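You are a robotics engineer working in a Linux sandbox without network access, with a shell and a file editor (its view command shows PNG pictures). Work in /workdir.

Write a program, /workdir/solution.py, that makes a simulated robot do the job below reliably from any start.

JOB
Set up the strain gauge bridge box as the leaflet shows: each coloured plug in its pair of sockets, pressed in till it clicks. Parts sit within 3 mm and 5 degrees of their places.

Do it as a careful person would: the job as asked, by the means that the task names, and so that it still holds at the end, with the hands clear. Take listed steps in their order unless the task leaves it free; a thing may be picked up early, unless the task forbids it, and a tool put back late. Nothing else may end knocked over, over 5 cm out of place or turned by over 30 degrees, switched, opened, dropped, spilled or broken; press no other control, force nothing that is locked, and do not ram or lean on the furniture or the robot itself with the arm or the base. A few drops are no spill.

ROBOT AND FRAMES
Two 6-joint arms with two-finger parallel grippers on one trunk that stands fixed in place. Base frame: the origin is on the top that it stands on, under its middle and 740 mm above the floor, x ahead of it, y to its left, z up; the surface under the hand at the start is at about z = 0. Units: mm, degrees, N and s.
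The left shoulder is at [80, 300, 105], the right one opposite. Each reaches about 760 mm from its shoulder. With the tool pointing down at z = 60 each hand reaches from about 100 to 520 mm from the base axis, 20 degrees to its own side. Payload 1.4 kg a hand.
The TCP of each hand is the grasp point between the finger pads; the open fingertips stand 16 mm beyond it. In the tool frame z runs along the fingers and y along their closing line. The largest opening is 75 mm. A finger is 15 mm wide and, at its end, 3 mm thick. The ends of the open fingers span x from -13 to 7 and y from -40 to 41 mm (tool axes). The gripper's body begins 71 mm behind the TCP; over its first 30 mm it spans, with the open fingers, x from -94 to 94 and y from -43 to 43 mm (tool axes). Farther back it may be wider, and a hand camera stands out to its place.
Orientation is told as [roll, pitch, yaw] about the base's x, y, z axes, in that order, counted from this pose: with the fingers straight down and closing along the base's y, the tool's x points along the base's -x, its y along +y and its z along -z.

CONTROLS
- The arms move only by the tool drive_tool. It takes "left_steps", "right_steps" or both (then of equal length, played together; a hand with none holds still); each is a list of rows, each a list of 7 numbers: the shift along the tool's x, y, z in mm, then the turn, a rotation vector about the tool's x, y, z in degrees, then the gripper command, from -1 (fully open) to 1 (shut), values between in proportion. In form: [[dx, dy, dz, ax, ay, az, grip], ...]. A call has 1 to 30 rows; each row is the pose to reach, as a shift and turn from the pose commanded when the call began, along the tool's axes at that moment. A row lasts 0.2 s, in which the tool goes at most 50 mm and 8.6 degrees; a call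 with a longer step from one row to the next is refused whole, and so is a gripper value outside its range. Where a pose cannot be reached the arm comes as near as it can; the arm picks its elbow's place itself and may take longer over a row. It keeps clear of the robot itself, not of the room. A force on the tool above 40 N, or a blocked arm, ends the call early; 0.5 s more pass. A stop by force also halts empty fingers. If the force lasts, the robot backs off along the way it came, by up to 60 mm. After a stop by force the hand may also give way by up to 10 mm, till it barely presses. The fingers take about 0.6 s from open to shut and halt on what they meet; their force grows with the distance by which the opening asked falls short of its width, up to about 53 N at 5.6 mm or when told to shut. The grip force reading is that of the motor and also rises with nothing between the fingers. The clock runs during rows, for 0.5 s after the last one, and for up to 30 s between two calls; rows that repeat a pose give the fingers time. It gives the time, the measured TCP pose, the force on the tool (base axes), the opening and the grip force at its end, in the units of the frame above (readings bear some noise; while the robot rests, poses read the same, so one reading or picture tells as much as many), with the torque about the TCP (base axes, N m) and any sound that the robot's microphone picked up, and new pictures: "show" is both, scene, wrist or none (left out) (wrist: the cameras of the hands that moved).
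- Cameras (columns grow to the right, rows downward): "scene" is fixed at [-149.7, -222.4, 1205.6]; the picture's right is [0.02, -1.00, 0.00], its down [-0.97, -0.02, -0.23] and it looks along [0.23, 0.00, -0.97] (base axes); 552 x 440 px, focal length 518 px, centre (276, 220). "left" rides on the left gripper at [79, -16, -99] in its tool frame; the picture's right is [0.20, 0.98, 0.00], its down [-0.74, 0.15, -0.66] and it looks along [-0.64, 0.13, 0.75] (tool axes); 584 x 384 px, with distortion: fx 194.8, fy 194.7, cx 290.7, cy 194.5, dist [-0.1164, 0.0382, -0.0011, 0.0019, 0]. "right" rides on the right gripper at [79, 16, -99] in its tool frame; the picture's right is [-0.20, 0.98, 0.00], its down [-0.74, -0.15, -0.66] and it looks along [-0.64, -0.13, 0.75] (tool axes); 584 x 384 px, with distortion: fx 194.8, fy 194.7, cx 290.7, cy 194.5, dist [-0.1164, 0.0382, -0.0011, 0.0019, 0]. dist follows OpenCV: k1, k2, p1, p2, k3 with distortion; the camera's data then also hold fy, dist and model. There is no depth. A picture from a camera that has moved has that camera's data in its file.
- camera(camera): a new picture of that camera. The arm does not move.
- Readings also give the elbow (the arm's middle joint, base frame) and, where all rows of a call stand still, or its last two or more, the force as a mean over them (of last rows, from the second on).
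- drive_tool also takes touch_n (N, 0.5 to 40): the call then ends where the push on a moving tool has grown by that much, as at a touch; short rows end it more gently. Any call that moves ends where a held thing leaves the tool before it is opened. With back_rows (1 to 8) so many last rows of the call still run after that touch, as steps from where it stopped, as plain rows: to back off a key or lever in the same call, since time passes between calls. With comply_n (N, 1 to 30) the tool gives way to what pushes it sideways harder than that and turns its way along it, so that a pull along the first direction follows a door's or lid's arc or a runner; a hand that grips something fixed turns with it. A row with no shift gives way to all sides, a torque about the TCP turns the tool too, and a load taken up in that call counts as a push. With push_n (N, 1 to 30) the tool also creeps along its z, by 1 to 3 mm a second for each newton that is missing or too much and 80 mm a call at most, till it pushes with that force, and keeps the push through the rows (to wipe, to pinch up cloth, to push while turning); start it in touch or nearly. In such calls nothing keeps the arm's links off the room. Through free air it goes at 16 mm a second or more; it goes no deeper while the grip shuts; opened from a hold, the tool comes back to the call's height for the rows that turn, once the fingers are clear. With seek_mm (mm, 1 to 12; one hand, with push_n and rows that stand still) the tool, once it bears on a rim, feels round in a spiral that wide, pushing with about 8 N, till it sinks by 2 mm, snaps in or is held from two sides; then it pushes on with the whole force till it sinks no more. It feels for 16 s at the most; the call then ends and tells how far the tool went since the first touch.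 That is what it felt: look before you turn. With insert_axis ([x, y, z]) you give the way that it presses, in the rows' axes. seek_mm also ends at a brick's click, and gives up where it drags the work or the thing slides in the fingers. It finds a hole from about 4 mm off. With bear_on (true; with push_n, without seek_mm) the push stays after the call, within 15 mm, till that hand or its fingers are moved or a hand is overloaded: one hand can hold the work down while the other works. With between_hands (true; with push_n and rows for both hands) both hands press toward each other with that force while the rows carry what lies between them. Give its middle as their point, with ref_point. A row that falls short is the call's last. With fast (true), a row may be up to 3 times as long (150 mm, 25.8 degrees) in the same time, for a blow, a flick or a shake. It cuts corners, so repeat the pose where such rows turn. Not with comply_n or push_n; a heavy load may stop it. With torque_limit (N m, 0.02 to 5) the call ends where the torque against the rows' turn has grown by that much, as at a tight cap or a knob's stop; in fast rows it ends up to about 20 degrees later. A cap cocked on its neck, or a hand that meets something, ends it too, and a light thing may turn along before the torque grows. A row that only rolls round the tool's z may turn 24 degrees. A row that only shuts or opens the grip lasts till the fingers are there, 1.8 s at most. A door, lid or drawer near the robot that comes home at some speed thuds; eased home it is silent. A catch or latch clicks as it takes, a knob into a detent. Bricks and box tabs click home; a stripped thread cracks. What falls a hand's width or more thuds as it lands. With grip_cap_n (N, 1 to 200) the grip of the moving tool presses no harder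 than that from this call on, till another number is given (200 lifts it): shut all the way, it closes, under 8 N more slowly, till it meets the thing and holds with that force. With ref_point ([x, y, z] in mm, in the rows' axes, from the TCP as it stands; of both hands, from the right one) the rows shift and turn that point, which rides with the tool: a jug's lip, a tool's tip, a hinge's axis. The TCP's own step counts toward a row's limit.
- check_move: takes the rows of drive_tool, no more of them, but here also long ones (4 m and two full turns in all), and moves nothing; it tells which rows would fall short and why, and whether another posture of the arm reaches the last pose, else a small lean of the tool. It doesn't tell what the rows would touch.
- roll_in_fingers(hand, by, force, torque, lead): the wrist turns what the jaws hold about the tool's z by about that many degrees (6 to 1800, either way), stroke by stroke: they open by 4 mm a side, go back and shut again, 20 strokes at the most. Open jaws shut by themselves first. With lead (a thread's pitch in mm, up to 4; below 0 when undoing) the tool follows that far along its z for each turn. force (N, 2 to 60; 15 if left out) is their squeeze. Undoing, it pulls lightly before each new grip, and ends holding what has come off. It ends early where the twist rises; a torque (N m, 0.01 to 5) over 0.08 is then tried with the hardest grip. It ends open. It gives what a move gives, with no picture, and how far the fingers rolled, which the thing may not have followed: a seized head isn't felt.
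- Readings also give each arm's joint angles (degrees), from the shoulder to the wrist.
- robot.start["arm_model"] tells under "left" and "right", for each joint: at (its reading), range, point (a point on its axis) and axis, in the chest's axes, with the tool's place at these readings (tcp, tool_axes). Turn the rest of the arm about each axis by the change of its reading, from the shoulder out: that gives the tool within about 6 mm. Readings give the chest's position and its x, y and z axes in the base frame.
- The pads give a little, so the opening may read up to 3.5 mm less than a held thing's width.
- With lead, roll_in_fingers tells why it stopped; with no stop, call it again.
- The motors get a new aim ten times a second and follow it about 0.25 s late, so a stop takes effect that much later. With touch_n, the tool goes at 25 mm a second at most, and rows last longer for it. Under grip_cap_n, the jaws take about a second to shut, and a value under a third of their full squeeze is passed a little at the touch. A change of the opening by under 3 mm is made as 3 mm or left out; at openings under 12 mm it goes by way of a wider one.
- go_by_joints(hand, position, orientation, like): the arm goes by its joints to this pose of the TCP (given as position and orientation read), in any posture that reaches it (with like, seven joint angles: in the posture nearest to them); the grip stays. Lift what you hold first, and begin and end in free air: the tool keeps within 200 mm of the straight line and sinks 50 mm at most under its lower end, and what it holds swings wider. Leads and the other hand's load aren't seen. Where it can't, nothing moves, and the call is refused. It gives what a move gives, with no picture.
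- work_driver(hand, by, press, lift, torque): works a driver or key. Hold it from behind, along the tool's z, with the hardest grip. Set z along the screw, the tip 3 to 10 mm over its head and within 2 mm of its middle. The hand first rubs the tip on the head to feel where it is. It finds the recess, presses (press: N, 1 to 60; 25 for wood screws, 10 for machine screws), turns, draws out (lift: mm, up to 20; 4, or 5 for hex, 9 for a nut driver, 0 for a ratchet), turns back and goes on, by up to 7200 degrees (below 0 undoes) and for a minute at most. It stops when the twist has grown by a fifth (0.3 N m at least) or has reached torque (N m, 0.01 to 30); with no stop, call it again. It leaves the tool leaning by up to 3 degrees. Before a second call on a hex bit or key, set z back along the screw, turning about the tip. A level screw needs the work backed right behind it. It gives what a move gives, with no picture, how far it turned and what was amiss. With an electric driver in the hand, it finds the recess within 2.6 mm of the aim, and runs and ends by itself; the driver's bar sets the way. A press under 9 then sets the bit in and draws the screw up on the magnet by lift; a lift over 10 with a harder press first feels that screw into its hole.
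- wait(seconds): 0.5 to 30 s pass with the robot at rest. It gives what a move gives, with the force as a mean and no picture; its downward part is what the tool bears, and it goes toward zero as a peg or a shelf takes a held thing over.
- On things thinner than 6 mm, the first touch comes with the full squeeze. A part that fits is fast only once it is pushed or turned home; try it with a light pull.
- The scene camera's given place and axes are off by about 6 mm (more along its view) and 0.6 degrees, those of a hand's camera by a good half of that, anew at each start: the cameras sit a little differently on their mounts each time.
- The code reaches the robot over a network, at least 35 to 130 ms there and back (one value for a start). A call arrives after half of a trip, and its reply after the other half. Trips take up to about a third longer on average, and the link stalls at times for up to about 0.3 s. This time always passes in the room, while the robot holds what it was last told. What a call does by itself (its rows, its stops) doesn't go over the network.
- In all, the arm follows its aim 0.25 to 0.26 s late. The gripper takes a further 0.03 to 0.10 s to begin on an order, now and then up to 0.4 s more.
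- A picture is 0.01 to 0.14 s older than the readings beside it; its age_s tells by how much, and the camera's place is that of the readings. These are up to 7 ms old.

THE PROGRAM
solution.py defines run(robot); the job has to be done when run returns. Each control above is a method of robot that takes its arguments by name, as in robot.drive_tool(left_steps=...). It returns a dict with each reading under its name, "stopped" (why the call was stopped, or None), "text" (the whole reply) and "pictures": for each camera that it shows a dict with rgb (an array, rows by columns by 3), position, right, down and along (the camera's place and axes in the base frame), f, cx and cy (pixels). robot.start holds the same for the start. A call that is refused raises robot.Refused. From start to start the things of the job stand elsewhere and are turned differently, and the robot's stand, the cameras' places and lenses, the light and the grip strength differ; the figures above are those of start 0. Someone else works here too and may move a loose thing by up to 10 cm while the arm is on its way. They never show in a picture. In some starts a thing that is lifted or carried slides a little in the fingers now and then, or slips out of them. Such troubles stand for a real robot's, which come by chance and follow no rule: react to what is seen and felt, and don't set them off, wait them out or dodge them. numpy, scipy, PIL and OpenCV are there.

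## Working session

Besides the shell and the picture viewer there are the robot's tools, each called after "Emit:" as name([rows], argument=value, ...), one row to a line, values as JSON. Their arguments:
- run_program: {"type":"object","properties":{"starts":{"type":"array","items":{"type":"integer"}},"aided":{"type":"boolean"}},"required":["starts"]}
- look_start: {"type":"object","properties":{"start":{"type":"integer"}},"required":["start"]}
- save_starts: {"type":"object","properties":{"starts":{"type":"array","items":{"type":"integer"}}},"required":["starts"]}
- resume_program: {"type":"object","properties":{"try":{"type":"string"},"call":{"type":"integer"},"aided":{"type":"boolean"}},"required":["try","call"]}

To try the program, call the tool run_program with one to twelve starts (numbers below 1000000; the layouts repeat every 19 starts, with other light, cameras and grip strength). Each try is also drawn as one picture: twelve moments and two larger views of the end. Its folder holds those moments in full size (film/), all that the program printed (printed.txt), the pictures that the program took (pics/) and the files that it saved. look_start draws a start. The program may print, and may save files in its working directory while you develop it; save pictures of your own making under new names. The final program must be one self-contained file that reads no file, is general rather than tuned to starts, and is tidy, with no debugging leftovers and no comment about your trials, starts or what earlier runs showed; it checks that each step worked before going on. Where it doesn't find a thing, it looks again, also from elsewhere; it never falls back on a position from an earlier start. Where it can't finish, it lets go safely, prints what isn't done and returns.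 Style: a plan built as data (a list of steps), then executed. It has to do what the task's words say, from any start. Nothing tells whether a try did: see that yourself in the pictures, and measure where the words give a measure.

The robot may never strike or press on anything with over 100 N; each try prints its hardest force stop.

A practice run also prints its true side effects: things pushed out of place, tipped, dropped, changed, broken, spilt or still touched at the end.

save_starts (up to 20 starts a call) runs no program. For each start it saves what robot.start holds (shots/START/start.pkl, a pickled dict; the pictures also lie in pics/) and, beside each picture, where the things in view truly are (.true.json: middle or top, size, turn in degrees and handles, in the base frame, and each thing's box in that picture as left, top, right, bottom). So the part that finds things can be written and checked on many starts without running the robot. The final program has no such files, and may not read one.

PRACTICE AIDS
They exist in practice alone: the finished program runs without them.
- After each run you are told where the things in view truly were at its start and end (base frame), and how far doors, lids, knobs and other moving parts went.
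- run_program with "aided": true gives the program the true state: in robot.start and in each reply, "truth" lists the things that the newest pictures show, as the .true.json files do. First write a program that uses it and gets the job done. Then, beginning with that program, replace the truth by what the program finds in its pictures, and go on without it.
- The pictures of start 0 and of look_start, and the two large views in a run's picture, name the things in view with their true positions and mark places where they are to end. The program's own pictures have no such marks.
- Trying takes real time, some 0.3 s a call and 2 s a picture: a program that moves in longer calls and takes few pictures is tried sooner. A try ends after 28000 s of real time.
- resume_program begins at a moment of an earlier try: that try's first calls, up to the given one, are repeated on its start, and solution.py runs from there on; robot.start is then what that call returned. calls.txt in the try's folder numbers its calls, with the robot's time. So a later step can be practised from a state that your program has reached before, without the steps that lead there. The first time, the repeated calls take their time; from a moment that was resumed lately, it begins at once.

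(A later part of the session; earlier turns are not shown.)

```bash
cd /workdir; cat src/d_*.py src/e_*.py src/f_*.py src/g_*.py
```

```text
# ---------------------------------------------------------------- pictures

def camera_pose(picture):
    left, _, right = np.linalg.svd(np.array([picture["right"], picture["down"], picture["along"]]).T)
    return frame(left @ right, picture["position"])


class View:
    """A picture with the camera's pose and a mask of where it shows what is looked for."""

    def __init__(self, picture, pose, table_colour):
        self.rgb = np.asarray(picture["rgb"], np.float32)
        self.pose, self.table_colour = pose, table_colour
        self.focal = np.array([picture["f"], picture.get("fy", picture["f"])], np.float32)
        self.centre = np.array([picture["cx"], picture["cy"]], np.float32) - 0.5
        self.dist = np.array(picture.get("dist", np.zeros(5)), np.float32)
        self.free = np.ones(self.rgb.shape[:2], np.uint8)
        self.maps = {}

    def without(self, solids):
        """The same view with convex solids masked out."""
        view = copy.copy(self)
        view.free = self.free.copy()
        for solid in solids:
            pixels, ahead = self.project(skin(solid, 30), widest=4.0)
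            if ahead.sum() > 2:
                hull = cv2.convexHull(np.round(pixels[ahead]).astype(np.int32))
                cv2.fillConvexPoly(view.free, hull, 0)
                cv2.polylines(view.free, [hull], True, 0, 3)
        return view

    def project(self, points, pose=None, widest=2.2):
        """The pixels of points, and whether they lie ahead of the lens."""
        pose = self.pose if pose is None else pose
        return self.through_lens((np.asarray(points, float) - pose[:3, 3]) @ pose[:3, :3], widest)

    def through_lens(self, local, widest=2.2):
        depth = np.maximum(local[..., 2], 1.0)
        x, y = local[..., 0] / depth, local[..., 1] / depth
        r = x * x + y * y
        ahead = (depth > 10) & (r < widest ** 2)
        r = np.minimum(r, 5.0)
        k1, k2, p1, p2, k3 = self.dist
        scale = 1 + r * (k1 + r * (k2 + r * k3)) + 2 * (p1 * y + p2 * x) * ahead
        return np.stack([x * scale + p2 * r, y * scale + p1 * r], -1) * self.focal + self.centre, ahead

    def shows(self, points):
        pixels, ahead = self.project(points)
        return ahead & (sample(self.free, pixels) > 0)

    def fineness(self, points):
        """Pixels to the mm of level ground at points; zero where they do not show."""
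        rays = points - self.pose[:3, 3]
        return self.shows(points) * self.focal[0] * np.sqrt(abs(rays[..., 2]) / norm(rays) ** 3)

    def on_level(self, pixels, height, pose=None):
        """Where the rays of pixels meet a level plane."""
        pose = self.pose if pose is None else pose
        bent = ((pixels - self.centre) / self.focal).reshape(-1, 1, 2)
        flat = cv2.undistortPointsIter(bent, np.eye(3), self.dist, None, None, (3, 30, 1e-6))[:, 0]
        rays = np.c_[flat, np.ones(len(flat))] @ pose[:3, :3].T
        points = pose[:3, 3] + rays * ((height - pose[2, 3]) / np.minimum(rays[:, 2:], -1e-3))
        return points.reshape(*np.shape(pixels)[:-1], 3)

    def plan(self, pose, half, step):
        """The picture laid onto the xy plane of a pose: colours, where they are valid, and places."""
        xs, ys = (np.arange(-h, h + step / 2, step) for h in half)
        places = apply(pose, grid(xs, ys, [0])).reshape(len(xs), len(ys), 3)
        pixels, ahead = self.project(places)
        return sample(self.rgb, pixels), ahead & (sample(self.free, pixels) > 0), places


def sample(image, pixels):
    """An image's values at any array of pixels; zero outside it."""
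    flat = pixels.reshape(-1, 2).astype(np.float32)
    padded = np.zeros((-(-len(flat) // 256) * 256 or 256, 2), np.float32)
    padded[:len(flat)] = np.clip(flat, -9, 9999)
    values = cv2.remap(image, padded.reshape(-1, 256, 2), None, cv2.INTER_LINEAR)
    return values.reshape(len(padded), -1)[:len(flat)].reshape(pixels.shape[:-1] + image.shape[2:])


# ---------------------------------------------------------------- the sockets

def socket_shade(radius):
    """Brightness round a socket's middle: hole, metal bush, printed ring, panel."""
    return np.interp(radius, [1.8, 2.2, 3.6, 4.0, 5.4, 5.8], [40, 160, 160, 55, 55, 200]).astype(np.float32)


def resect(view, camera, points, pixels):
    """The camera pose that shows points at pixels, its covariance and the points' misses."""
    def misses(move):
        return np.r_[(view.project(points, camera @ twist(move))[0] - pixels).ravel() / 0.15, move / 30]

    fit = least_squares(misses, np.zeros(6), loss="soft_l1", f_scale=2.0)
    return camera @ twist(fit.x), np.linalg.inv(fit.jac.T @ fit.jac), 0.15 * norm(fit.fun[:-6].reshape(-1, 2))


def measure_sockets(view, camera, reach):
    """Numbers and exact pixels of the sockets that show near where a camera (box frame) expects them."""
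    numbers, found = [], []
    rim = np.array([rz(a)[:, 0] for a in range(0, 360, 30)]) * 7
    for number, socket in enumerate(SOCKETS):
        outline, ahead = view.project(socket + rim, camera)
        (x0, y0), (x1, y1) = np.floor(outline.min(0)).astype(int), np.ceil(outline.max(0)).astype(int) + 1
        height, width = view.free.shape
        if (not ahead.all() or min(x0, y0, width - x1, height - y1) < reach
                or cv2.contourArea(outline.astype(np.float32)) < 35 or view.free[y0:y1, x0:x1].mean() < 0.9):
            continue
        fine = np.stack(np.meshgrid(np.arange(x0 * 3, x1 * 3), np.arange(y0 * 3, y1 * 3)), -1) / 3 - 1 / 3
        model = socket_shade(norm(view.on_level(fine, BOX_TOP, camera) - socket))
        model = cv2.GaussianBlur(cv2.resize(model, (x1 - x0, y1 - y0), interpolation=cv2.INTER_AREA), (0, 0), 0.7)
        patch = np.ascontiguousarray(view.rgb[y0 - reach:y1 + reach, x0 - reach:x1 + reach, 1])
        match = cv2.matchTemplate(patch, model, cv2.TM_CCOEFF_NORMED)
        _, best, _, (x, y) = cv2.minMaxLoc(match)
        if best > 0.75 and 0 < min(x, y) and max(x, y) < 2 * reach:
            before, after = match[[y, y - 1], [x - 1, x]], match[[y, y + 1], [x + 1, x]]
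            peak = np.array([x, y]) - reach + 0.5 * (before - after) / (before + after - 2 * best - 1e-9)
            numbers.append(number)
            found.append(view.project(socket, camera)[0] + peak)
    return np.array(numbers, int), np.array(found).reshape(-1, 2)


def find_rings(view, around, half):
    """Places, at the height of the box's top, of whatever looks like a socket, and how red it is."""
    colours, valid, places = view.plan(around @ shift(0, 0, BOX_TOP), half, 0.8)
    model = cv2.GaussianBlur(socket_shade(np.hypot(*np.mgrid[-11:12, -11:12]) * 0.8), (0, 0), 1.6)
    green = cv2.GaussianBlur(colours[..., 1], (0, 0), 1.0)
    match = cv2.matchTemplate(np.pad(green, 11, mode="edge"), model, cv2.TM_CCOEFF_NORMED)
    darker = cv2.blur(green, (11, 11)) < 0.93 * cv2.blur(green, (25, 25))
    match *= darker & (cv2.erode(valid.astype(np.uint8), np.ones((13, 13))) > 0)
    peaks = np.argwhere((match > 0.6) & (match == cv2.dilate(match, np.ones((15, 15)))))
    peaks = tuple(peaks[np.argsort(-match[tuple(peaks.T)])[:120]].T)
    tint = cv2.blur(colours, (13, 13))[peaks] + 1
    return places[peaks], np.log(tint[:, 0] / tint[:, 1])


def spans_grid(sockets):
    """Whether these sockets could not be taken for their neighbours."""
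    return len(sockets) >= 13 and all((side * sockets[:, 0] > 60).sum() >= 2 for side in (-1, 1)) \
        and all((sockets[:, 1] == y).sum() >= 2 for y in ROWS.values())


def match_socket_grid(rings, redness):
    """The best assignment of rings to sockets that spans the whole grid: socket and ring numbers."""
    spots, model = rings[:, :2] @ [1, 1j], SOCKETS[:, :2] @ [1, 1j]
    terms = np.c_[np.ones(len(model)), SOCKETS[:, :2], SOCKETS[:, :1] * SOCKETS[:, :2] / 100]
    gaps = spots[None] - spots[:, None]
    best = None
    for red, black in np.argwhere((abs(abs(gaps) / (2 * PIN_X) - 1) < 0.3) & (redness[:, None] > redness + 0.08)):
        along = gaps[red, black] / (2 * PIN_X)
        for first in range(0, len(model), 2):
            guess = rigid = spots[red] + (model - model[first]) * along
            for radius, slack in ((60, 9), (100, 7), (150, 6), (250, 5), (250, 3)):
                distance = abs(guess[:, None] - spots)
                hit = (distance.min(1) < slack) & (abs(model - model[first]) < radius)
                if hit.sum() < 4:
                    break
                nearest = distance.argmin(1)[hit]
                used = terms[hit]
                guess = rigid + terms @ np.linalg.solve(used.T @ used + np.diag([0, 30, 30, 300, 300]),
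                                                        used.T @ (spots[nearest] - rigid[hit]))
            else:
                if spans_grid(SOCKETS[hit]) and (best is None or hit.sum() > len(best[0])):
                    best = np.flatnonzero(hit), nearest
    return best


def sight_box(view, around, half):
    """The camera's pose in the frame of the still empty box and its covariance, or None."""
    rings, redness = find_rings(view, around, half)
    match = match_socket_grid(rings, redness)
    if match is None:
        return None
    sockets, rings = SOCKETS[match[0]], rings[match[1]]
    turn = rz(np.angle(np.vdot((sockets - sockets.mean(0))[:, :2] @ [1, 1j], rings[:, :2] @ [1, 1j]), deg=True))
    box = frame(turn, rings.mean(0) - turn @ sockets.mean(0))
    camera = resect(view, inv(box) @ view.pose, sockets, view.project(rings)[0])[0]
    for reach in (3, 2):
        numbers, pixels = measure_sockets(view, camera, reach)
        if len(numbers) < 10:
            return None
        camera, covariance, misses = resect(view, camera, SOCKETS[numbers], pixels)
    return (camera, covariance) if spans_grid(SOCKETS[numbers[misses < 0.4]]) else None


@dataclass
class Sighting:
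    """The box as one hand camera saw it from one posture."""
    arm: Arm
    joints: np.ndarray
    sense: np.ndarray
    camera: np.ndarray
    covariance: np.ndarray


ERROR_SPREAD = np.array([0.1, 0.7, 1.0, 3, 3, 3, 4, 4, 6, 0.3, 0.3, 0.3, 1.5, 1.5, 1.2, 0.3, 1.0, 1.0])
ARM_NOISE = np.diag([0.4, 0.4, 0.4, 0.08, 0.08, 0.08]) ** 2


def fit_arm_errors(arms, sightings, box):
    """Calibrates both arms; gives the box's pose, how badly each sighting fits and how unlikely the errors are."""
    weights = [np.linalg.cholesky(np.linalg.inv(s.covariance + ARM_NOISE)).T for s in sightings]

    def misses(values):
        place, errors = box @ slide(values[:3]), values[3:].reshape(len(arms), -1)
        for arm, own in zip(arms, errors):
            arm.set_errors(own.copy())
        rows = [w @ untwist(inv(place @ s.camera) @ s.arm.tool_at(s.joints, s.sense) @ s.arm.mount)
                for w, s in zip(weights, sightings)]
        return np.concatenate([*rows, *(errors / ERROR_SPREAD)])

    fit = least_squares(misses, np.zeros(3 + len(arms) * len(ERROR_SPREAD)), method="lm", xtol=1e-4, ftol=1e-4)
    seen, assumed = np.split(misses(fit.x), [6 * len(sightings)])
    return box @ slide(fit.x[:3]), norm(seen.reshape(-1, 6)), norm(assumed)


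# ---------------------------------------------------------------- fitting shapes to pictures

BLURS = (0.6, 1.0, 2.0, 3.2)
TABLE_TINT = np.array([1.06, 1.03, 0.91], np.float32)
# The middle and half width of each colour's hue, and the least strength that it has.
HUES = {"red": (-4, 16, 0.25), "orange": (25, 11, 0.42), "yellow": (53, 12, 0.38),
        "green": (145, 22, 0.18), "blue": (218, 16, 0.28)}


def likeness(view, colour, blur):
    """How much each pixel looks like a colour, and how much like lettering, both from -1 to 1."""
    if (colour, blur) not in view.maps:
        red, green, blue = cv2.split(cv2.GaussianBlur(view.rgb, (0, 0), 0.7) * (TABLE_TINT / view.table_colour))
        light = (red + green + blue) / 3
        x, y = (red - (green + blue) / 2) / (light + 0.05), 0.866 * (green - blue) / (light + 0.05)
        strength, warmth = np.hypot(x, y), 0.6 * x + 0.8 * y
        if colour in HUES:
            hue, width, least = HUES[colour]
            tests = (width - abs((np.degrees(np.arctan2(y, x)) - hue + 180) % 360 - 180)) / 4, (strength - least) / 0.1
        elif colour == "black":
            tests = (0.85 - light) / 0.25, (0.25 - strength) / 0.08, (0.08 - abs(warmth)) / 0.04 + (4 - 10 * light).clip(0)
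        elif colour == "white":
            tests = (light - 0.55) / 0.5, (0.22 - strength) / 0.08, (0.11 - warmth) / 0.07
        else:
            tests = (0.95 - light) / 0.15, (light - 0.3) / 0.15, (0.25 - strength) / 0.08, (0.03 - warmth) / 0.05
        shade = np.log(light + 0.15)
        busy = cv2.GaussianBlur(abs(shade - cv2.medianBlur(shade, 5)), (0, 0), 1.0)
        both = np.dstack([np.min(tests, 0), busy / 0.018 - 1])
        view.maps[colour, blur] = cv2.GaussianBlur(np.clip(both, -1, 1), (0, 0), blur)
    return view.maps[colour, blur]


def edges(view, blur):
    """The direction of the edge at each pixel as a doubled angle's cosine and sine, whatever its contrast."""
    if blur not in view.maps:
        rgb = cv2.GaussianBlur(view.rgb, (0, 0), 0.6)
        level = cv2.GaussianBlur(rgb.mean(2), (0, 0), 5)[..., None] + 30
        down, right = np.gradient(2 * rgb - rgb.mean(2, keepdims=True), axis=(0, 1)) / level
        turn = np.dstack([(down ** 2 - right ** 2).sum(2), -2 * (down * right).sum(2)])
        power = cv2.GaussianBlur(cv2.dilate((down ** 2 + right ** 2).sum(2), np.ones((3, 3))), (0, 0), 0.7)
        view.maps[blur] = cv2.GaussianBlur(turn / (power[..., None] + 0.0008), (0, 0), blur) * math.hypot(1, blur)
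    return view.maps[blur]


def outline(corners):
    return list(zip(corners, np.roll(corners, 1, 0)))


def ridges(solid):
    return [solid[[i, i + bit]] for i in range(8) for bit in (1, 2, 4) if not i & bit]


class Shape:
    """Samples of a thing's edges and faces; the block `core` hides what lies behind it.

    A face comes with how much it counts to find colour and lettering on it. One that
    should not have the colour is ground beside the thing, and is seen from the other side.
    """

    def __init__(self, lines, faces, core, spacing):
        points, vectors, weights = [], [], []
        for a, b in lines:
            count = int(norm(np.subtract(b, a)) / spacing) + 1
            points += list(np.linspace(a, b, 2 * count + 1)[1::2])
            vectors += [np.subtract(b, a) / count] * count
        self.edge_count, self.grain = len(points), spacing ** 2 / 50
        for (a, b, _, d), weight in faces:
            counts = (norm([b - a, d - a]) / spacing / 1.3).astype(int) + 1
            parts = grid(*((np.arange(count) + 0.5) / count for count in counts))
            area = np.cross(b - a, d - a) / len(parts)
            points += list(a + parts @ [b - a, d - a])
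            vectors += [area * np.sign(area @ (a - core.mean(0)) * weight[0])] * len(parts)
            weights += [weight] * len(parts)
        self.points, self.vectors, self.weights, self.core = map(np.float32, (points, vectors, weights, core[[0, 7]]))

    def evidence(self, view, colour, poses, blur):
        """For each pose: how much of the shape is found in a view, and how much is sought there."""
        relative = (inv(view.pose) @ poses).astype(np.float32)
        turn, place = relative[:, :3, :3].transpose(0, 2, 1), relative[:, None, :3, 3]
        local, vectors = self.points @ turn + place, self.vectors @ turn
        pixels, ahead = view.through_lens(local)
        rays = np.moveaxis(-place @ relative[:, :3, :3], -1, 0) - self.points.T[:, None] + 1e-3
        a, b = ((corner - self.points).T[:, None] / rays for corner in self.core)
        hidden = np.maximum(a, b).min(0) > np.maximum(np.minimum(a, b).max(0), 0)
        depth = np.maximum(local[..., 2], 10)
        scale = (ahead & ~hidden) * sample(view.free, pixels) * view.focal[0] / depth
        n = self.edge_count
        x, y = (vectors[:, :n, i] - local[:, :n, i] / depth[:, :n] * vectors[:, :n, 2] for i in (0, 1))
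        blur = min(BLURS, key=lambda level: abs(level - blur * (0.5 + 120 / norm(place[0, 0]))))
        length, found = np.hypot(x, y) + 1e-6, sample(edges(view, blur), pixels[:, :n])
        matched = (found[..., 0] * (x * x - y * y) + found[..., 1] * 2 * x * y) / length
        area = np.maximum(-np.einsum("ijk,ijk->ij", local[:, n:], vectors[:, n:]), 0) / depth[:, n:] * scale[:, n:] ** 2
        alike = np.einsum("ijk,jk->ij", sample(likeness(view, colour, self.grain), pixels[:, n:]), self.weights)
        shown = (length * scale[:, :n]).sum(1)
        found = (matched * scale[:, :n]).sum(1) + 0.5 * shown * (alike * area).sum(1) / (area.sum(1) + 20)
        nearness = view.focal[0] / norm(place[:, 0])
        return np.array([1.5 * found, shown + 150 * nearness]) / np.sqrt(1 + 1.5 * nearness)

    def merit(self, views, colour, poses, blur=0.0):
        """How well poses agree with the views: about 1 for a clear match, 0 or less for none."""
        found, sought = sum(self.evidence(view, colour, poses, blur) for view in views)
        return found / sought


def climb(merit, starts, spread, rng, keep=1, rounds=10):
    """The best pose near any of the starts, and its merit, by random search from coarse to fine.

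    `spread` scales the steps: shifts and turns in the pose's own frame.
    """
    results, left = [], starts[np.argsort(-merit(starts, 2.0))]
    while len(left) and len(results) < keep:
        start, middle, cloud = left[0], np.zeros(6), np.diag(spread)
        left = left[apart(left, start) > 2 * norm(spread[:3])]
        for blur in [2.0] * 3 + [1.0] * 2 + [0.0] * (rounds - 5):
            moves = middle + rng.normal(size=(100, len(cloud))) @ cloud
            poses = start @ twists(moves)
            best = moves[np.argsort(-merit(poses, blur))[:14]]
            cloud = np.vstack([(best - middle) / 4.3, 0.4 * cloud[:40]])
            middle = best.mean(0)
        results.append(start @ twist(middle))
    merits = merit(np.array(results), 0.0)
    return results[merits.argmax()], merits.max()


def plug_shape():
    body = PLUG_BODY - 0.75 * np.sign(PLUG_BODY)
    pins = [((x, y, -17), (x, y, -29)) for side in (-PIN_X, PIN_X)
            for x, y in ((side - 2, 0), (side + 2, 0), (side, -2), (side, 2))]
    plain, label, ground = (0.8, -0.2), (0.1, 2.0), (-1.0, 0)
    faces = [(quad, (1, 0)) for quad in body[FACES[[0, 1, 4, 5]]]]
    for xs, zs, weight in (((-15, 15), (-14, -1), plain), ((-11, 11), (1, 7), label), ((-15, 15), (9, 15), plain),
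                           ((-23, -19), (-14, 14), ground), ((19, 23), (-14, 14), ground),
                           ((-14, 14), (18, 22), ground), ((-5, 5), (-25, -19), ground)):
        faces += [(quad, weight) for quad in block(xs, (-7.6, 7.6), zs)[FACES[2:4]]]
    faces += [(quad, (0.01, 1.5)) for x in (-PIN_X, PIN_X)
              for quad in block((x - 2, x + 2), (-2, 2), (-29, -17))[FACES[:4]]]
    return Shape(ridges(body) + pins, faces, 0.99 * body, 5.5)


PLUG_SHAPE = plug_shape()
BOARD_SHAPE = Shape([line for solid in (BOARD, *(HOLDER + HOLDERS[:, None])) for line in outline(solid[FACES[5]])],
                    [(BOARD[FACES[5]], (1, 0))], 0.98 * BOARD, 14)
PANEL = block((-126.3, 126.3), (-73.2, 73.2), (0, BOX_TOP))
WHITE_PANEL = np.minimum(PANEL, [127, 60.5, BOX_TOP])
BOX_SHAPE = Shape(outline(PANEL[FACES[5]]) + [WHITE_PANEL[[3, 7]]], [(WHITE_PANEL[FACES[5]], (1, 0))], 0.99 * PANEL, 14)
LEAFLET_SHAPE = Shape(outline(LEAFLET[FACES[2]]), [(LEAFLET[FACES[2]], (1, 0))], block((-200, 200), (-20, 60), (0, 130)), 22)


# ---------------------------------------------------------------- finding plugs

IN_HOLDER = shift(0, 0, HOLDER[7, 2] + PLUG_HALF[2])
STANDING_SPREAD = (1.5, 1.5, 0.7, 0.5, 0.5, 1.5)
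LYING_SPREAD = (1.2, 1.2, 1.2, 2, 2, 2)


def view_worths(views, place):
    around = place + grid((-22, 0, 22), (-22, 0, 22), [5])
    return np.array([view.fineness(around).mean() for view in views])


def best_views(views, place, count):
    """The views that show the ground round a place best."""
    worths = view_worths(views, place)
    return [views[i] for i in np.argsort(-worths)[:count] if worths[i] >= 0.4 * worths.max()]


def colour_spots(views, colour, places, odds):
    """Those of a 4 mm grid of places where the views agree on a colour with lettering, the clearest first."""
    votes, weights = 0, 0.15
    for view in views:
        weight = np.minimum(view.fineness(places), 1)[..., None] ** 2
        votes += weight * (sample(likeness(view, colour, PLUG_SHAPE.grain), view.project(places)[0]) - [0.3, -0.2]).clip(0)
        weights += weight
    near, wide = (cv2.GaussianBlur(votes / weights * odds[..., None], (0, 0), blur).prod(2) ** 0.5 for blur in (2.2, 8))
    vote = near - 0.6 * wide
    peaks = (vote > 0.03) & (vote == cv2.dilate(vote, np.ones((9, 9))))
    return list(places[peaks][np.argsort(-vote[peaks])])


def seen_merit(views, colour):
    return functools.partial(PLUG_SHAPE.merit, views, colour)


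def resting_merit(views, colour, bench, place):
    """A plug's agreement with the views, less a charge for hovering, sinking in or not lying flat."""
    near = Obstacles([solid for solid in bench.furniture() if Obstacles([solid]).distance([place])[0] < 60] + [TABLE])
    level = BOX_TOP * (place[2] > BOX_TOP)

    def merit(poses, blur):
        points = PLUG_SKIN @ poses[:, :3, :3].transpose(0, 2, 1) + poses[:, None, :3, 3]
        sunk = np.maximum(-near.distance(points.reshape(-1, 3)).reshape(len(poses), -1).min(1), 0)
        charge = 0.012 * (poses[:, 2, 3] - level - 8) + 0.035 * sunk + 0.1 * (1 - abs(poses[:, 2, 1]))
        return PLUG_SHAPE.merit(views, colour, poses, blur) - charge
    return merit


def fit_lying_plug(views, colour, bench, place, rng, effort=1):
    """The best pose of a plug that lies in any way near a place, and its merit."""
    merit = resting_merit(views, colour, bench, place)
    ways = rng.choice([rx(90)] * 6 + [rx(70), rx(110), ry(90), rx(180)], 800 * effort)
    starts = frame(rz(rng.uniform(0, 360, len(ways))) @ ways, rng.normal(place, (7, 7, 4), (len(ways), 3)))
    pose, worth = climb(merit, starts, [3, 3, 3, 6, 6, 6], rng, keep=2 * effort, rounds=6)
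    for _ in range(2 * effort - 2):
        pose, worth = climb(merit, pose @ frame(ry(np.arange(0, 360, 90))), [2, 2, 2, 6, 4, 6], rng, keep=4, rounds=8)
    return pose, worth


def refit_plug(agreement, pose, spread, rng):
    """The pose of a plug that may be off by about `spread`, or now and then by far more, and its merit."""
    def merit(poses, blur):
        off = inv(pose) @ poses
        moves = np.c_[off[:, :3, 3], Rotation.from_matrix(off[:, :3, :3]).as_rotvec(degrees=True)] / spread
        return agreement(poses, blur) - 0.12 * np.log1p((moves ** 2).sum(1) / 6)

    starts = pose @ twists(rng.normal(size=(500, 6)) * spread * np.linspace(0, 3, 500)[:, None])
    return climb(merit, starts, 0.7 * np.array(spread), rng, keep=3)


def seek_on_table(shape, colour, views, around, half, rng, known=()):
    """The best pose of a thing that stands on the table within a range of shifts and turns, and its merit."""
    starts = np.array([*known, *(around @ slide(rng.uniform(-1, 1, (2500, 3)) * half))])
    return climb(functools.partial(shape.merit, views, colour), starts, [10, 10, 0, 0, 0, 4], rng, keep=5, rounds=12)
```

```bash
cd /workdir; cat src/h_*.py src/i_*.py src/l_*.py
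```

```text
# ---------------------------------------------------------------- finding a way

LEVERS = np.array([7.0, 7.0, 5.5, 4.0, 3.0, 1.6])
UPPER_ARM_CORE = Obstacles([block((-24, 24), (-28, 28), (-24, UPPER_ARM + 24))])
STAND_OBSTACLES = Obstacles(STAND)
PARKED = {"left": np.array([-5.0, -35, 105, 75, 90, 0]), "right": np.array([-25.0, -35, 105, 75, 90, 0])}


class Space:
    """The room that an arm has among solids, with a given opening and what it holds."""

    def __init__(self, arm, solids, opening, grasp=None, berth=0.0):
        self.arm, self.opening, self.obstacles = arm, opening, Obstacles(solids, berth)
        self.hand = hand_skin(round(opening), arm.sign)
        if grasp is not None:
            self.hand = np.vstack([self.hand, apply(inv(grasp.tool), PLUG_SKIN)])
        self.padding = np.clip(0.06 * norm(self.hand) - 1.5, 0, 6)

    def gaps(self, tool):
        """The smallest gap to things, less a padding that grows away from the fingertips, and to the robot itself."""
        arm = self.arm
        gap = (self.obstacles.distance(apply(tool, self.hand)) - self.padding).min()
        if gap < -60:
            return gap, gap
        links = np.vstack([apply(pose, points) for pose, points in zip(arm.links(tool)[1:], LINK_SKINS[1:])])
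        # The robot keeps clear of itself by its own readings.
        read = arm.chain(arm.motors(tool))[0]
        hand = apply(read, self.hand)
        own = min(UPPER_ARM_CORE.distance(apply(inv(arm.links(read)[0]), hand)).min(),
                  STAND_OBSTACLES.distance(np.vstack([hand, links])).min() - 10)
        return min(gap, self.obstacles.distance(links).min() - 8), own

    def clearance(self, tool):
        return min(self.gaps(tool))

    def clear_line(self, start, goal, gap):
        """Whether the tool can go straight between two poses. Near the robot itself, the robot is asked."""
        arm, move, tight = self.arm, untwist(inv(start) @ goal), []
        for part in (0, 1, 0.15, 0.35, 0.65):
            pose = arm.eased(start @ twist(move * part))
            if arm.leeway(pose) < 2 or min(gaps := self.gaps(pose)) < gap:
                return False
            tight.append((gaps[1], part, pose))
        return all(own > 26 or arm.admits(pose, self.opening) for own, _, pose in sorted(tight)[:3])

    def route(self, start, goal, margin, rng):
        """Postures that lead from one posture to another with a margin, or None."""
        ends = [(q, self.clearance(self.arm.tool_at(q)) - 2) for q in (start, goal)]
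        stops = [start, goal, *self.ways_out(start), *self.ways_out(goal)]

        @functools.cache
        def passable(i, j):
            count = int(norm((stops[i] - stops[j]) * LEVERS) / 20) + 3
            return all(self.clearance(self.arm.tool_at(q))
                       > min(margin, *(gap + 0.08 * norm((q - end) * LEVERS) for end, gap in ends))
                       for q in rng.permutation(np.linspace(stops[i], stops[j], count)))

        for _ in range(4):
            lengths = norm((np.array(stops)[:, None] - stops) * LEVERS) + 40
            while (previous := dijkstra(lengths, indices=1, return_predecessors=True)[1])[0] >= 0:
                way = [0]
                while way[-1] != 1:
                    way.append(previous[way[-1]])
                blocked = next((leg for leg in zip(way, way[1:]) if not passable(*sorted(leg))), None)
                if blocked is None:
                    return [stops[i] for i in way[1:]]
                lengths[blocked] = lengths[blocked[::-1]] = 0
            swung = [np.r_[(a[0] + b[0]) / 2, a[1] - 14, a[2:]] for a, b in ((start, goal), (goal, start))]
            around = np.array([start, goal, *swung, PARKED[self.arm.side]] * 4)
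            stops += list(np.clip(rng.normal(around, 80 / LEVERS), *(self.arm.limits + [4, -4]).T))
        return None

    def ways_out(self, q):
        """Postures above and behind a posture."""
        arm, tool = self.arm, self.arm.tool_at(q)
        lifted = [*(shift(*rz(-arm.sign * q[0]) @ step) @ tool for step in ((0, 0, 50), (0, 0, 110), (35, 0, 50))),
                  tool @ shift(0, 0, -60)]
        drawn_in = [q[0], min(q[1] - 5, -20), 105, 65]
        return [*(arm.solve(pose) for pose in lifted if arm.leeway(arm.eased(pose)) > 2), q - [0, 14, 0, 0, 0, 0],
                np.array([*drawn_in, *q[4:]]), np.array([*drawn_in, 90, 0])]


# ---------------------------------------------------------------- grasps

@dataclass(eq=False)
class Grasp:
    """The tool's pose in the frame of a plug, and the width between the fingers."""
    tool: np.ndarray
    width: float
    cost: float = 0.0

    def squeezed(self):
        """The grasp once the fingers have squared the plug up and drawn it to their middle."""
        pad = self.tool @ inv(PAD)
        across = np.round(0.7 * pad[:3, 1])
        turn = cv2.Rodrigues(np.cross(pad[:3, 1], across))[0]
        middle = pad[:3, 3] - across * (across @ (pad[:3, 3] + (self.width / 2 - PLUG_HALF[2]) * UP))
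        return Grasp(frame(turn @ pad[:3, :3], middle) @ PAD, self.width)


FACES_APART, SIDES_APART, ENDS_APART = 16.0, 34.0, 46.0
LEAST_HOLD = 10.0
PAD = shift(0, 0, -11)


def top_grasps():
    """By the faces, from the top end: these leave room to plug in. The straightest come first."""
    return [Grasp(frame(TOOL_DOWN @ ry(lean) @ rz(roll), (0, 0, 6)) @ PAD, FACES_APART, abs(lean) / 8)
            for lean in (0, 8, -8, 16, -16, 24, -24, 32, -32) for roll in (0, 180)]


def side_grasps():
    """By the narrow sides from any direction, or at a pinch by the top end and one pin, or by the faces."""
    grasps = []
    for angle, roll, skew in itertools.product(range(0, 360, 10), (0, 180), (0, -7, 7, -14, 14)):
        turn = ry(angle) @ rx(skew) @ rz(roll)
        for back in (0, 2, 4, 7):
            pad, cost = PAD @ shift(0, 0, -back), (skew / 6) ** 2 + back ** 2 / 12 + abs(angle % 180 - 90) / 30
            grasps += [Grasp(frame(TOOL_DOWN @ rz(90) @ turn, (0, 0, z)) @ pad, SIDES_APART, cost + abs(z + 7) / 20)
                       for z in (-7, -3, 3, 8)]
            if abs(angle % 180 - 90) > 35:
                grasps += [Grasp(frame(rx(90) @ TOOL_DOWN @ turn, (x, 0, -7)) @ pad, ENDS_APART, cost + 6)
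                           for x in (-PIN_X, PIN_X)]
            grasps.append(Grasp(frame(TOOL_DOWN @ turn) @ pad, FACES_APART, cost + 6))
    return grasps


def gap_between_hands(giver, given, taker, taken):
    """How near two hands come while one takes a plug from the other."""
    return min(Obstacles([apply(given.tool, solid) for solid in hand_solids(given.width + extra, giver.sign)])
               .distance(apply(taken.tool, hand_skin(round(taken.width + 12 - extra), taker.sign))).min()
               for extra in (0, 12))


# ---------------------------------------------------------------- moving about

class Mover:
    """Both arms over the bench."""

    def __init__(self, robot):
        self.arms = [Arm(robot, "right"), Arm(robot, "left")]
        self.bench = Bench()
        self.rng = np.random.default_rng(0)

    def other(self, arm):
        return self.arms[arm is self.arms[0]]

    def space(self, arm, opening, grasp=None, berth=0.0, but=None, other_tool=None):
        """The room for a planned move, with the other arm parked unless its tool is given."""
        other = self.other(arm)
        other_tool = other.tool_at(PARKED[other.side]) if other_tool is None else other_tool
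        return Space(arm, self.bench.solids(but) + other.solids(other_tool), opening, grasp, berth)

    def way(self, arm, posture):
        """A free way to a posture, or None."""
        opening = arm.grasp.width if arm.plug else max(arm.opening, arm.read("opening"))
        space = self.space(arm, opening, arm.grasp, other_tool=self.other(arm).tool)
        return space.route(arm.command, posture, 22, self.rng) or space.route(arm.command, posture, 10, self.rng)

    def go(self, arm, posture):
        if abs(arm.command - posture).max() > 0.1:
            way = self.way(arm, posture)
            if way is None:
                raise Setback(f"the {arm.side} arm has no free way")
            arm.follow(way)

    def is_parked(self, arm):
        return abs(arm.command - PARKED[arm.side]).max() < 1

    def park(self, arm):
        self.go(arm, PARKED[arm.side])

    def close_in(self, arm, goal, trim=0.0):
        """The last stretch to a pose; backs off if the hand is held up."""
        start = arm.command
        arm.straight(goal, pace=8, trim=trim)
        if norm((arm.tool - goal)[:3, 3]) < 10:
            arm.settle(goal, 0.9, tries=3)
        if norm((arm.tool - goal)[:3, 3]) > 5.5:
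            arm.drive([start], pace=10)
            raise Setback(f"the {arm.side} hand was held up")


# ---------------------------------------------------------------- the job

ATTEMPTS = 12


class Job(Worker):
    """The steps of the plan, and what is done between two attempts at one."""

    def fit_plug(self, pair):
        for _ in range(12):
            self.advance(pair)
            if pair in self.bench.clicked:
                self.tried.clear()
                return
        raise Setback("no grip leads to the sockets")

    def check_plugs(self):
        """Looks at every plug once more, and presses on any that stands proud."""
        views = []
        for pair in [pair for pair in WIRING if self.stands_proud(pair, views)]:
            self.push_home(pair)

    def withdraw(self):
        """Lays down what a hand still holds and parks both arms."""
        for arm in self.arms:
            if arm.plug:
                self.set_aside(arm)
        for arm in self.arms:
            self.park(arm)

    def recover(self):
        """Notes a plug that has left the fingers; lifts the hands if things may be anywhere."""
        for arm in self.arms:
            arm.take_reply(arm.robot.wait(seconds=0.5))
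            if arm.plug and arm.read("opening") < LEAST_HOLD:
                arm.plug = arm.grasp = None
                self.bench.mapped = False
        if self.bench.boards and not self.bench.mapped:
            self.bench.mapped = True
            try:
                for arm in sorted(self.arms, key=lambda arm: bool(arm.plug)):
                    self.park(arm)
            finally:
                self.bench.mapped = False

    def carry_out(self, step):
        """Attempts a step till it has worked; gives whether it has."""
        for attempt in range(ATTEMPTS):
            try:
                if attempt:
                    self.recover()
                step.action(self, *step.arguments)
                return True
            except (Setback, self.arms[0].robot.Refused) as setback:
                print(f"{step.text}: {setback}")
        return False


@dataclass
class Step:
    text: str
    action: Callable
    arguments: tuple = ()


PLAN = [Step("lift the hands", Job.draw_back),
        Step("find the box", Job.find_box),
        Step("calibrate the arms", Job.calibrate),
        Step("map the table", Job.survey),
        *(Step(f"plug {colour} into {column} {row}", Job.fit_plug, ((row, column),))
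          for (row, column), colour in WIRING.items()),
        Step("check the plugs", Job.check_plugs),
        Step("clear the hands", Job.withdraw)]


def run(robot):
    job = Job(robot)
    for number, step in enumerate(PLAN):
        if not job.carry_out(step):
            job.carry_out(PLAN[-1])
            print("Not done:", "; ".join(left.text for left in PLAN[number:-1] or [step]))
            return
    print("The bridge box is set up.")
```

```bash
cd /workdir; cat src/j_*.py
```

```text
# ---------------------------------------------------------------- looking about

SIGHTINGS_PER_ARM = 9
# Merits from which on something may be a plug, and is one.
DOUBTFUL, SURE = 0.3, 0.57
GROUND = grid(range(-30, 750, 30), range(-840, 841, 30), [0])
PLACES_TO_SEEK_BOX = [(250, -170), (250, 20), (250, -380), (250, 200), (400, -150), (400, 150), (250, 380)]


def resolution(cameras, points):
    """Pixels to the mm that hand cameras would give of level ground at points, beside the fingers."""
    rays = points - cameras[:, None, :3, 3]
    x, y, z = np.moveaxis(rays @ cameras[:, :3, :3], -1, 0)
    shown = (abs(x) < 1.25 * z) & (-0.92 * z < y) & (y < np.minimum(abs(x) - 0.15 * z, 0.3 * z))
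    return shown * 195 * np.sqrt(abs(rays[..., 2]) / norm(rays) ** 3)


class Surveyor(Mover):
    """Takes the hand cameras to good viewpoints, and calibrates the arms."""

    def look(self, arm, at_plug=False):
        """A hand camera's view without the robot and, unless that is what it looks at, without a held plug."""
        view = arm.look().without(STAND + arm.solids()[:2] + self.other(arm).solids())
        bare = view.without([apply(hand.held_pose, solid) for hand in self.arms if hand.plug
                             for solid in (1.05 * PLUG_BODY, PLUG_PINS)])
        if self.bench.box is not None:
            ground = GROUND[(norm(GROUND - self.bench.box[:3, 3]) < 420) & (GROUND[:, 0] < 650)]
            ground = ground[bare.without([apply(self.bench.box, BOX)]).fineness(ground) > 0.3]
            if len(ground) > 40:
                colours = sample(view.rgb, view.project(ground)[0]) + 1
                warmth = colours @ [0.5, 0.5, -1]
                arm.table_colour = np.median(colours[warmth >= np.percentile(warmth, 55)], 0)
                view.table_colour = bare.table_colour = arm.table_colour
        return view if at_plug else bare

    def viewpoints(self, arm, targets, count=8000):
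        """Random poses of a hand camera that show one of the targets, where the arm's model holds well."""
        places = arm.foot + self.rng.uniform((0, -500, 160), (480, 500, 380), (count, 3))
        rays = self.rng.choice(targets, count) - places
        roll, aside, above = self.rng.uniform((0, -25, -32), (360, 25, -18), (count, 3)).T
        slant = np.degrees(np.arccos(rays[:, 2] / norm(rays)))
        cameras = frame(rz(heading(rays)) @ ry(slant) @ rz(roll) @ ry(aside) @ rx(above), places)
        tools = cameras @ inv(arm.mount)
        joints = arm.inverse(tools)
        return cameras[(arm.leeway(tools) > 7) & (joints[:, 2] > 55) & (abs(joints[:, 4] - 90) < 55)]

    def look_from(self, arm, cameras, merits, at_plug=False):
        """The view from the best of these camera poses that the arm can get to."""
        if not at_plug:
            self.park(self.other(arm))
        space = self.space(arm, FULL_OPENING, arm.grasp, other_tool=self.other(arm).tool)
        for camera in cameras[np.argsort(-merits)]:
            tool = camera @ inv(arm.mount)
            if space.clearance(tool) > 30 and (way := self.way(arm, arm.solve(tool))):
                arm.opening = 0 if arm.plug else 15
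                arm.follow(way)
                return self.look(arm, at_plug)
        raise Setback(f"the {arm.side} camera cannot get a view")

    def draw_back(self):
        """Lifts both hands away from the table."""
        for arm in self.arms:
            arm.rest_here()
            arm.drive([arm.command - [0, 18, 0, 0, 0, 0]])
            self.park(arm)

    def find_box(self):
        for x, y in PLACES_TO_SEEK_BOX * 2:
            arm = min(self.arms, key=lambda arm: abs(arm.foot[1] - y))
            area = grid(range(x - 120, x + 121, 40), range(y - 200, y + 201, 40), [BOX_TOP])
            cameras = self.viewpoints(arm, [(x, y, BOX_TOP)])
            view = self.look_from(arm, cameras, np.minimum(resolution(cameras, area), 0.65).sum(1))
            sight = sight_box(view, shift(x, y, 0), (300, 400))
            if sight:
                self.bench.box = levelled(view.pose @ inv(sight[0]))
                return
        raise Setback("the bridge box is not to be seen")

    def sight_box_anew(self, arm, visited):
        """Sights the box from a posture as unlike the visited ones as can be."""
        bench, sockets = self.bench, apply(self.bench.box, SOCKETS)
        cameras = self.viewpoints(arm, [sockets.mean(0)], 50000)
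        fineness = np.sort(resolution(cameras, sockets))[:, 3]
        novelty = norm((arm.inverse(cameras @ inv(arm.mount))[:, None] - visited) * [1, 1, 1, 1, 1, 0.6]).min(1)
        view = self.look_from(arm, cameras, novelty * np.clip((fineness - 0.5) / 0.07, 0.01, 1) + 50 * fineness)
        visited.append(arm.joints)
        sight = sight_box(view, bench.box, (260, 210))
        if sight is None:
            return []
        bench.box = levelled(view.pose @ inv(sight[0]))
        return [Sighting(arm, arm.joints, arm.travel_sense, *sight)]

    def calibrate(self):
        """Fits the arms' errors to sightings of the box, renewing them till they all agree."""
        sightings, visited = [], {arm: [arm.joints] for arm in self.arms}
        for _ in range(90):
            wanting = [arm for arm in self.arms if sum(s.arm is arm for s in sightings) < SIGHTINGS_PER_ARM]
            if wanting:
                sightings += self.sight_box_anew(wanting[0], visited[wanting[0]])
                continue
            box, misfits, surprise = fit_arm_errors(self.arms, sightings, self.bench.box)
            if misfits.max() < 6 and surprise < 11:
                self.bench.box = box
                return
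            del sightings[misfits.argmax()], sightings[0]
            for arm in self.arms:
                arm.set_errors(0 * ERROR_SPREAD)
        raise Setback("the arms could not be calibrated")


class Watcher(Surveyor):
    """Finds the things on the table and keeps track of them."""

    def odds(self, places):
        """How likely a plug is to lie at these places."""
        reach = np.min([norm(places - arm.foot) for arm in self.arms], 0)
        return np.clip((650 - norm(places - self.bench.box[:3, 3])) / 250, 0.15, 1) * (reach < 700)

    def missing(self):
        """The colours of the plugs whose whereabouts are not known, the easiest to tell first."""
        known = {*self.bench.loose, *self.bench.plugged.values(), *(arm.plug for arm in self.arms if arm.plug)}
        colours = Counter(WIRING.values()) - Counter(plug.colour for plug in known)
        return sorted(colours, key=lambda colour: (colour not in HUES, colour))

    def look_best(self, targets, merit, count):
        """The view of greatest merit; the arm that is out already is preferred."""
        options = [(arm, cameras, merit(cameras)) for arm in self.arms
                   if len(cameras := self.viewpoints(arm, targets, count))]
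        return self.look_from(*max(options, key=lambda o: o[2].max() * (0.75 if self.is_parked(o[0]) else 1)))

    def tour(self, wanted, count):
        """Views that cover the wanted parts of the ground; `wanted` falls where they do."""
        def gain(fineness):
            return np.clip(fineness - 0.35, 0, 0.45) / 0.6

        views = []
        for _ in range(count):
            chosen = wanted > 0.2 * wanted.max()
            places = GROUND[chosen]
            view = self.look_best(places, lambda cameras: gain(resolution(cameras, places)) @ wanted[chosen], 8000)
            shown = view.without([apply(self.bench.box, BOX)]).shows(GROUND)
            wanted *= 1 - (0.4 + 0.6 * shown) * gain(resolution(view.pose[None], GROUND)[0])
            views.append(view)
        return views

    def study(self, place, views, need, but=None):
        """Adds close views from different sides till a place is seen well; gives the best views of it."""
        walls = Obstacles(self.bench.furniture()[1:] + STAND + self.bench.plug_solids(but))
        around = place + grid((-35, 35), (-35, 35), [0])
        taken = [view.pose[:3, 3] for view in views if norm(view.pose[:3, 3] - place) < 260]

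        def merit(cameras):
            rays = cameras[:, :3, 3] - place
            sight = np.min([walls.distance(place + part * rays) for part in (0.15, 0.25, 0.4, 0.6, 0.8)], 0)
            novelty = np.min([norm(cameras[:, :3, 3] - other) for other in [place, *taken]], 0)
            return resolution(cameras, around).min(1).clip(0, 1.1) * (sight / 12).clip(0.1, 1) * (novelty / 110).clip(0, 1)

        for _ in range(3):
            if views and (view_worths(self.bench.views_of(place, views, but), place).clip(0, 1) ** 2).sum() > need:
                break
            views.append(self.look_best([place], merit, 40000))
            taken.append(views[-1].pose[:3, 3])
        return self.bench.views_of(place, views, but)

    def map_furniture(self, views):
        bench, rng = self.bench, self.rng
        box, merit = seek_on_table(BOX_SHAPE, "white", views, bench.box, (120, 120, 35), rng, [bench.box])
        if merit > 0.5 and apart(box, bench.box, 100) > 4:
            bench.box = box
        views = [view.without([apply(box, BOX)]) for view in views]
        fits = [seek_on_table(BOARD_SHAPE, "grey", views, box @ shift(x, 25, 0), (130, 170, 40), rng, bench.boards[i:i + 1])
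                for i, x in enumerate((-280, 280))]
        fits.append(seek_on_table(LEAFLET_SHAPE, "white", views, box @ shift(0, 290, 0), (170, 150, 30), rng,
                                  [bench.leaflet] if bench.boards else []))
        if min(merit, *(fit[1] for fit in fits)) < 0.35:
            raise Setback("box, boards and leaflet are not all to be seen")
        *bench.boards, bench.leaflet = (fit[0] for fit in fits)
        # The resistor board, on the right, has no holder in its far corner.
        bench.holders = [board @ shift(*holder) for board in bench.boards for holder in HOLDERS][:-1]

    def find_standing_plugs(self, views, stations):
        for station in stations:
            shown = self.bench.views_of(station[:3, 3], views)
            merit, colour = max([(0, "")] + [(PLUG_SHAPE.merit(shown, colour, station[None], 2.0)[0], colour)
                                             for colour in self.missing()])
            if merit > DOUBTFUL:
                shown = self.study(station[:3, 3], views, 0.7)
                self.consider(Plug(colour, *refit_plug(seen_merit(shown, colour), station, STANDING_SPREAD, self.rng)), SURE)

    def find_lying_plugs(self, views, colour, on_box, least):
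        bench = self.bench
        xs, ys = range(-60, 760, 4), range(-860, 860, 4)
        places = grid(xs, ys, [3])
        box = apply(bench.box, BOX)
        clutter = [apply(holder, 1.2 * HOLDER - 10 * UP) for holder in bench.holders]
        clutter += [apply(board, BOARD_LABEL) for board in bench.boards]
        open_ground = Obstacles([box]).distance(places) < 0 if on_box else Obstacles(clutter).distance(places) > 0
        odds = (self.odds(places) * open_ground).reshape(len(xs), len(ys))
        places = places.reshape(len(xs), len(ys), 3) + (10 + BOX_TOP * on_box) * UP
        known = [apply(bench.leaflet, LEAFLET), *bench.plug_solids()] + ([] if on_box else bench.furniture()[1:3])
        spots = colour_spots([view.without(known) for view in views], colour, places, odds)[:6]
        guesses = [fit_lying_plug(bench.views_of(spot, views), colour, bench, spot, self.rng) for spot in spots]
        for pose, merit in sorted(guesses, key=lambda guess: -guess[1]):
            if merit > DOUBTFUL and colour in self.missing() and self.is_vacant(pose):
                shown = self.study(pose[:3, 3], views, 1.5)
                self.consider(Plug(colour, *fit_lying_plug(shown, colour, bench, pose[:3, 3], self.rng, 2)), least)

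    def is_vacant(self, pose):
        return all(apart(plug.pose, pose, 0) > 15 for plug in self.bench.loose)

    def consider(self, plug, least):
        if plug.merit > least and self.is_vacant(plug.pose):
            self.bench.loose.append(plug)

    def survey(self):
        """Maps the table afresh, looking on and on as long as plugs are missing."""
        bench = self.bench
        covered = [apply(bench.box, BOX), apply(bench.box, LEAFLET + [0, 330, 0])]
        wanted = self.odds(GROUND) * np.where(Obstacles(covered).distance(GROUND + UP) > 0, 1, 0.2)
        views = self.tour(wanted, 8)
        self.map_furniture(views)
        bench.loose = []
        for attempt, least in enumerate(np.linspace(SURE, 0.45, 4)):
            seats = [bench.seat(pair) @ shift(0, 0, 4) for pair in WIRING if attempt and pair not in bench.plugged]
            self.find_standing_plugs(views, [holder @ IN_HOLDER for holder in bench.holders] + seats)
            for on_box in (False, True)[:attempt + 1]:
                for colour in self.missing():
                    self.find_lying_plugs(views, colour, on_box, least)
            if not self.missing() or attempt == 3:
                break
            views += self.tour(wanted, 3)
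        bench.mapped = True

    def lost(self, what):
        self.bench.mapped = False
        return Setback(f"{what} is not where it was")

    def locate_resting(self, plug, views):
        """Corrects the pose of a loose plug; raises Setback if it lies quite otherwise."""
        bench, place = self.bench, plug.pose[:3, 3]
        views = bench.views_of(place, views, plug)
        if stands(plug.pose):
            pose, merit = refit_plug(seen_merit(views, plug.colour), plug.pose, STANDING_SPREAD, self.rng)
        else:
            pose, merit = refit_plug(resting_merit(views, plug.colour, bench, place), plug.pose, LYING_SPREAD, self.rng)
            if merit < 0.9 and (other := fit_lying_plug(views, plug.colour, bench, place, self.rng, 2))[1] > merit + 0.2:
                pose, merit = other
        if merit < 0.5 * plug.merit:
            raise self.lost(f"the {plug.colour} plug")
        moved, plug.pose = apart(pose, plug.pose), pose
        if moved > 7:
            raise Setback(f"the {plug.colour} plug has moved")

    def fit_grasp(self, arm, views, slack):
        """The grasp that the views show; the plug may have slid by about `slack` since it was last measured."""
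        free = 1 - abs(arm.grasp.tool[:3, 1])
        pose, _ = refit_plug(seen_merit(views, arm.plug.colour), arm.tool @ inv(arm.measured_grasp.tool),
                             np.r_[0.7 + slack * free, 0.5 + 2 * slack * (1 - free)], self.rng)
        return Grasp(inv(pose) @ arm.tool, arm.grasp.width).squeezed()

    def locate_held(self, arm):
        """Checks and trims the grasp by what the hand's camera shows; gives the view past the plug."""
        if arm.read("opening") < LEAST_HOLD:
            raise Setback(f"the {arm.side} hand has lost the plug")
        view = self.look(arm, at_plug=True)
        arm.grasp = self.fit_grasp(arm, [view], 0.6)
        if apart(inv(arm.grasp.tool), inv(arm.measured_grasp.tool)) > 4.5:
            raise arm.slid()
        return view.without([apply(arm.held_pose, solid) for solid in (1.05 * PLUG_BODY, PLUG_PINS)])

    def measure_grasp(self, arm, side_view, slack):
        """Finds how the plug sits in the fingers from the hand's own view and one by the other hand."""
        arm.grasp = arm.measured_grasp = self.fit_grasp(arm, [side_view, self.look(arm, at_plug=True)], slack)
        arm.in_doubt = False

    def inspect_held(self, arm):
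        """Shows the plug in a hand to the other hand's camera."""
        viewer = self.other(arm)
        self.go(arm, arm.solve(frame(TOOL_DOWN, (250, 50 * arm.sign, 150))))
        place = arm.held_pose[:3, 3]
        cameras = self.viewpoints(viewer, [place], 40000)
        rays = cameras[:, :3, 3] - place
        merits = abs(rays @ arm.tool[:3, 1]) / np.maximum(norm(rays), 130) ** 2
        self.measure_grasp(arm, self.look_from(viewer, cameras, merits, at_plug=True), 5)

    def locate_offered(self, giver, taker):
        """The pose of the plug in the giver's hand, as the taker sees it."""
        view = self.look(taker, at_plug=True)
        giver.take_reply(taker.reply)
        pose, _ = refit_plug(seen_merit([view], giver.plug.colour), giver.held_pose, (1.8, 1.8, 1.8, 1, 1, 1), self.rng)
        if apart(pose, giver.held_pose) > 8:
            raise giver.slid()
        return pose

    def check_box(self, view):
        """Raises Setback if a view shows the box elsewhere."""
        view, box = view.without(self.bench.plug_solids()), self.bench.box
        here = BOX_SHAPE.merit([view], "white", box @ slide(grid(range(-4, 5), range(-4, 5), (-1, 0, 1)))).max()
        found, merit = seek_on_table(BOX_SHAPE, "white", [view], box, (110, 110, 30), self.rng, [box])
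        shown = np.mean(view.fineness(apply(found, BOX_SHAPE.points[:BOX_SHAPE.edge_count])) > 0.4)
        if apart(found, box, 100) > 7 and shown > 0.33 and merit > max(0.95, here + 0.2):
            raise self.lost("the box")

    def track_box(self, view, pair):
        """Corrects the box's place by the free sockets near a pair; raises Setback if they are not there."""
        bench = self.bench
        view, camera = view.without(bench.plug_solids()), inv(bench.box) @ view.pose
        numbers, pixels = measure_sockets(view, camera, 6)
        due = view.fineness(apply(bench.box, SOCKETS[:, None] + grid((-7, 7), (-7, 7), [0]))).min(1) > 0.6
        if due[numbers].sum() < 0.7 * due.sum() - 1:
            raise self.lost("the box")
        near = norm(apply(bench.box, SOCKETS[numbers]) - bench.seat(pair)[:3, 3]) < 85
        if near.any():
            misses = view.on_level(pixels[near], BOX_TOP, camera) - SOCKETS[numbers[near]]
            bench.box = bench.box @ shift(*np.median(misses, 0).clip(-4, 4))
```

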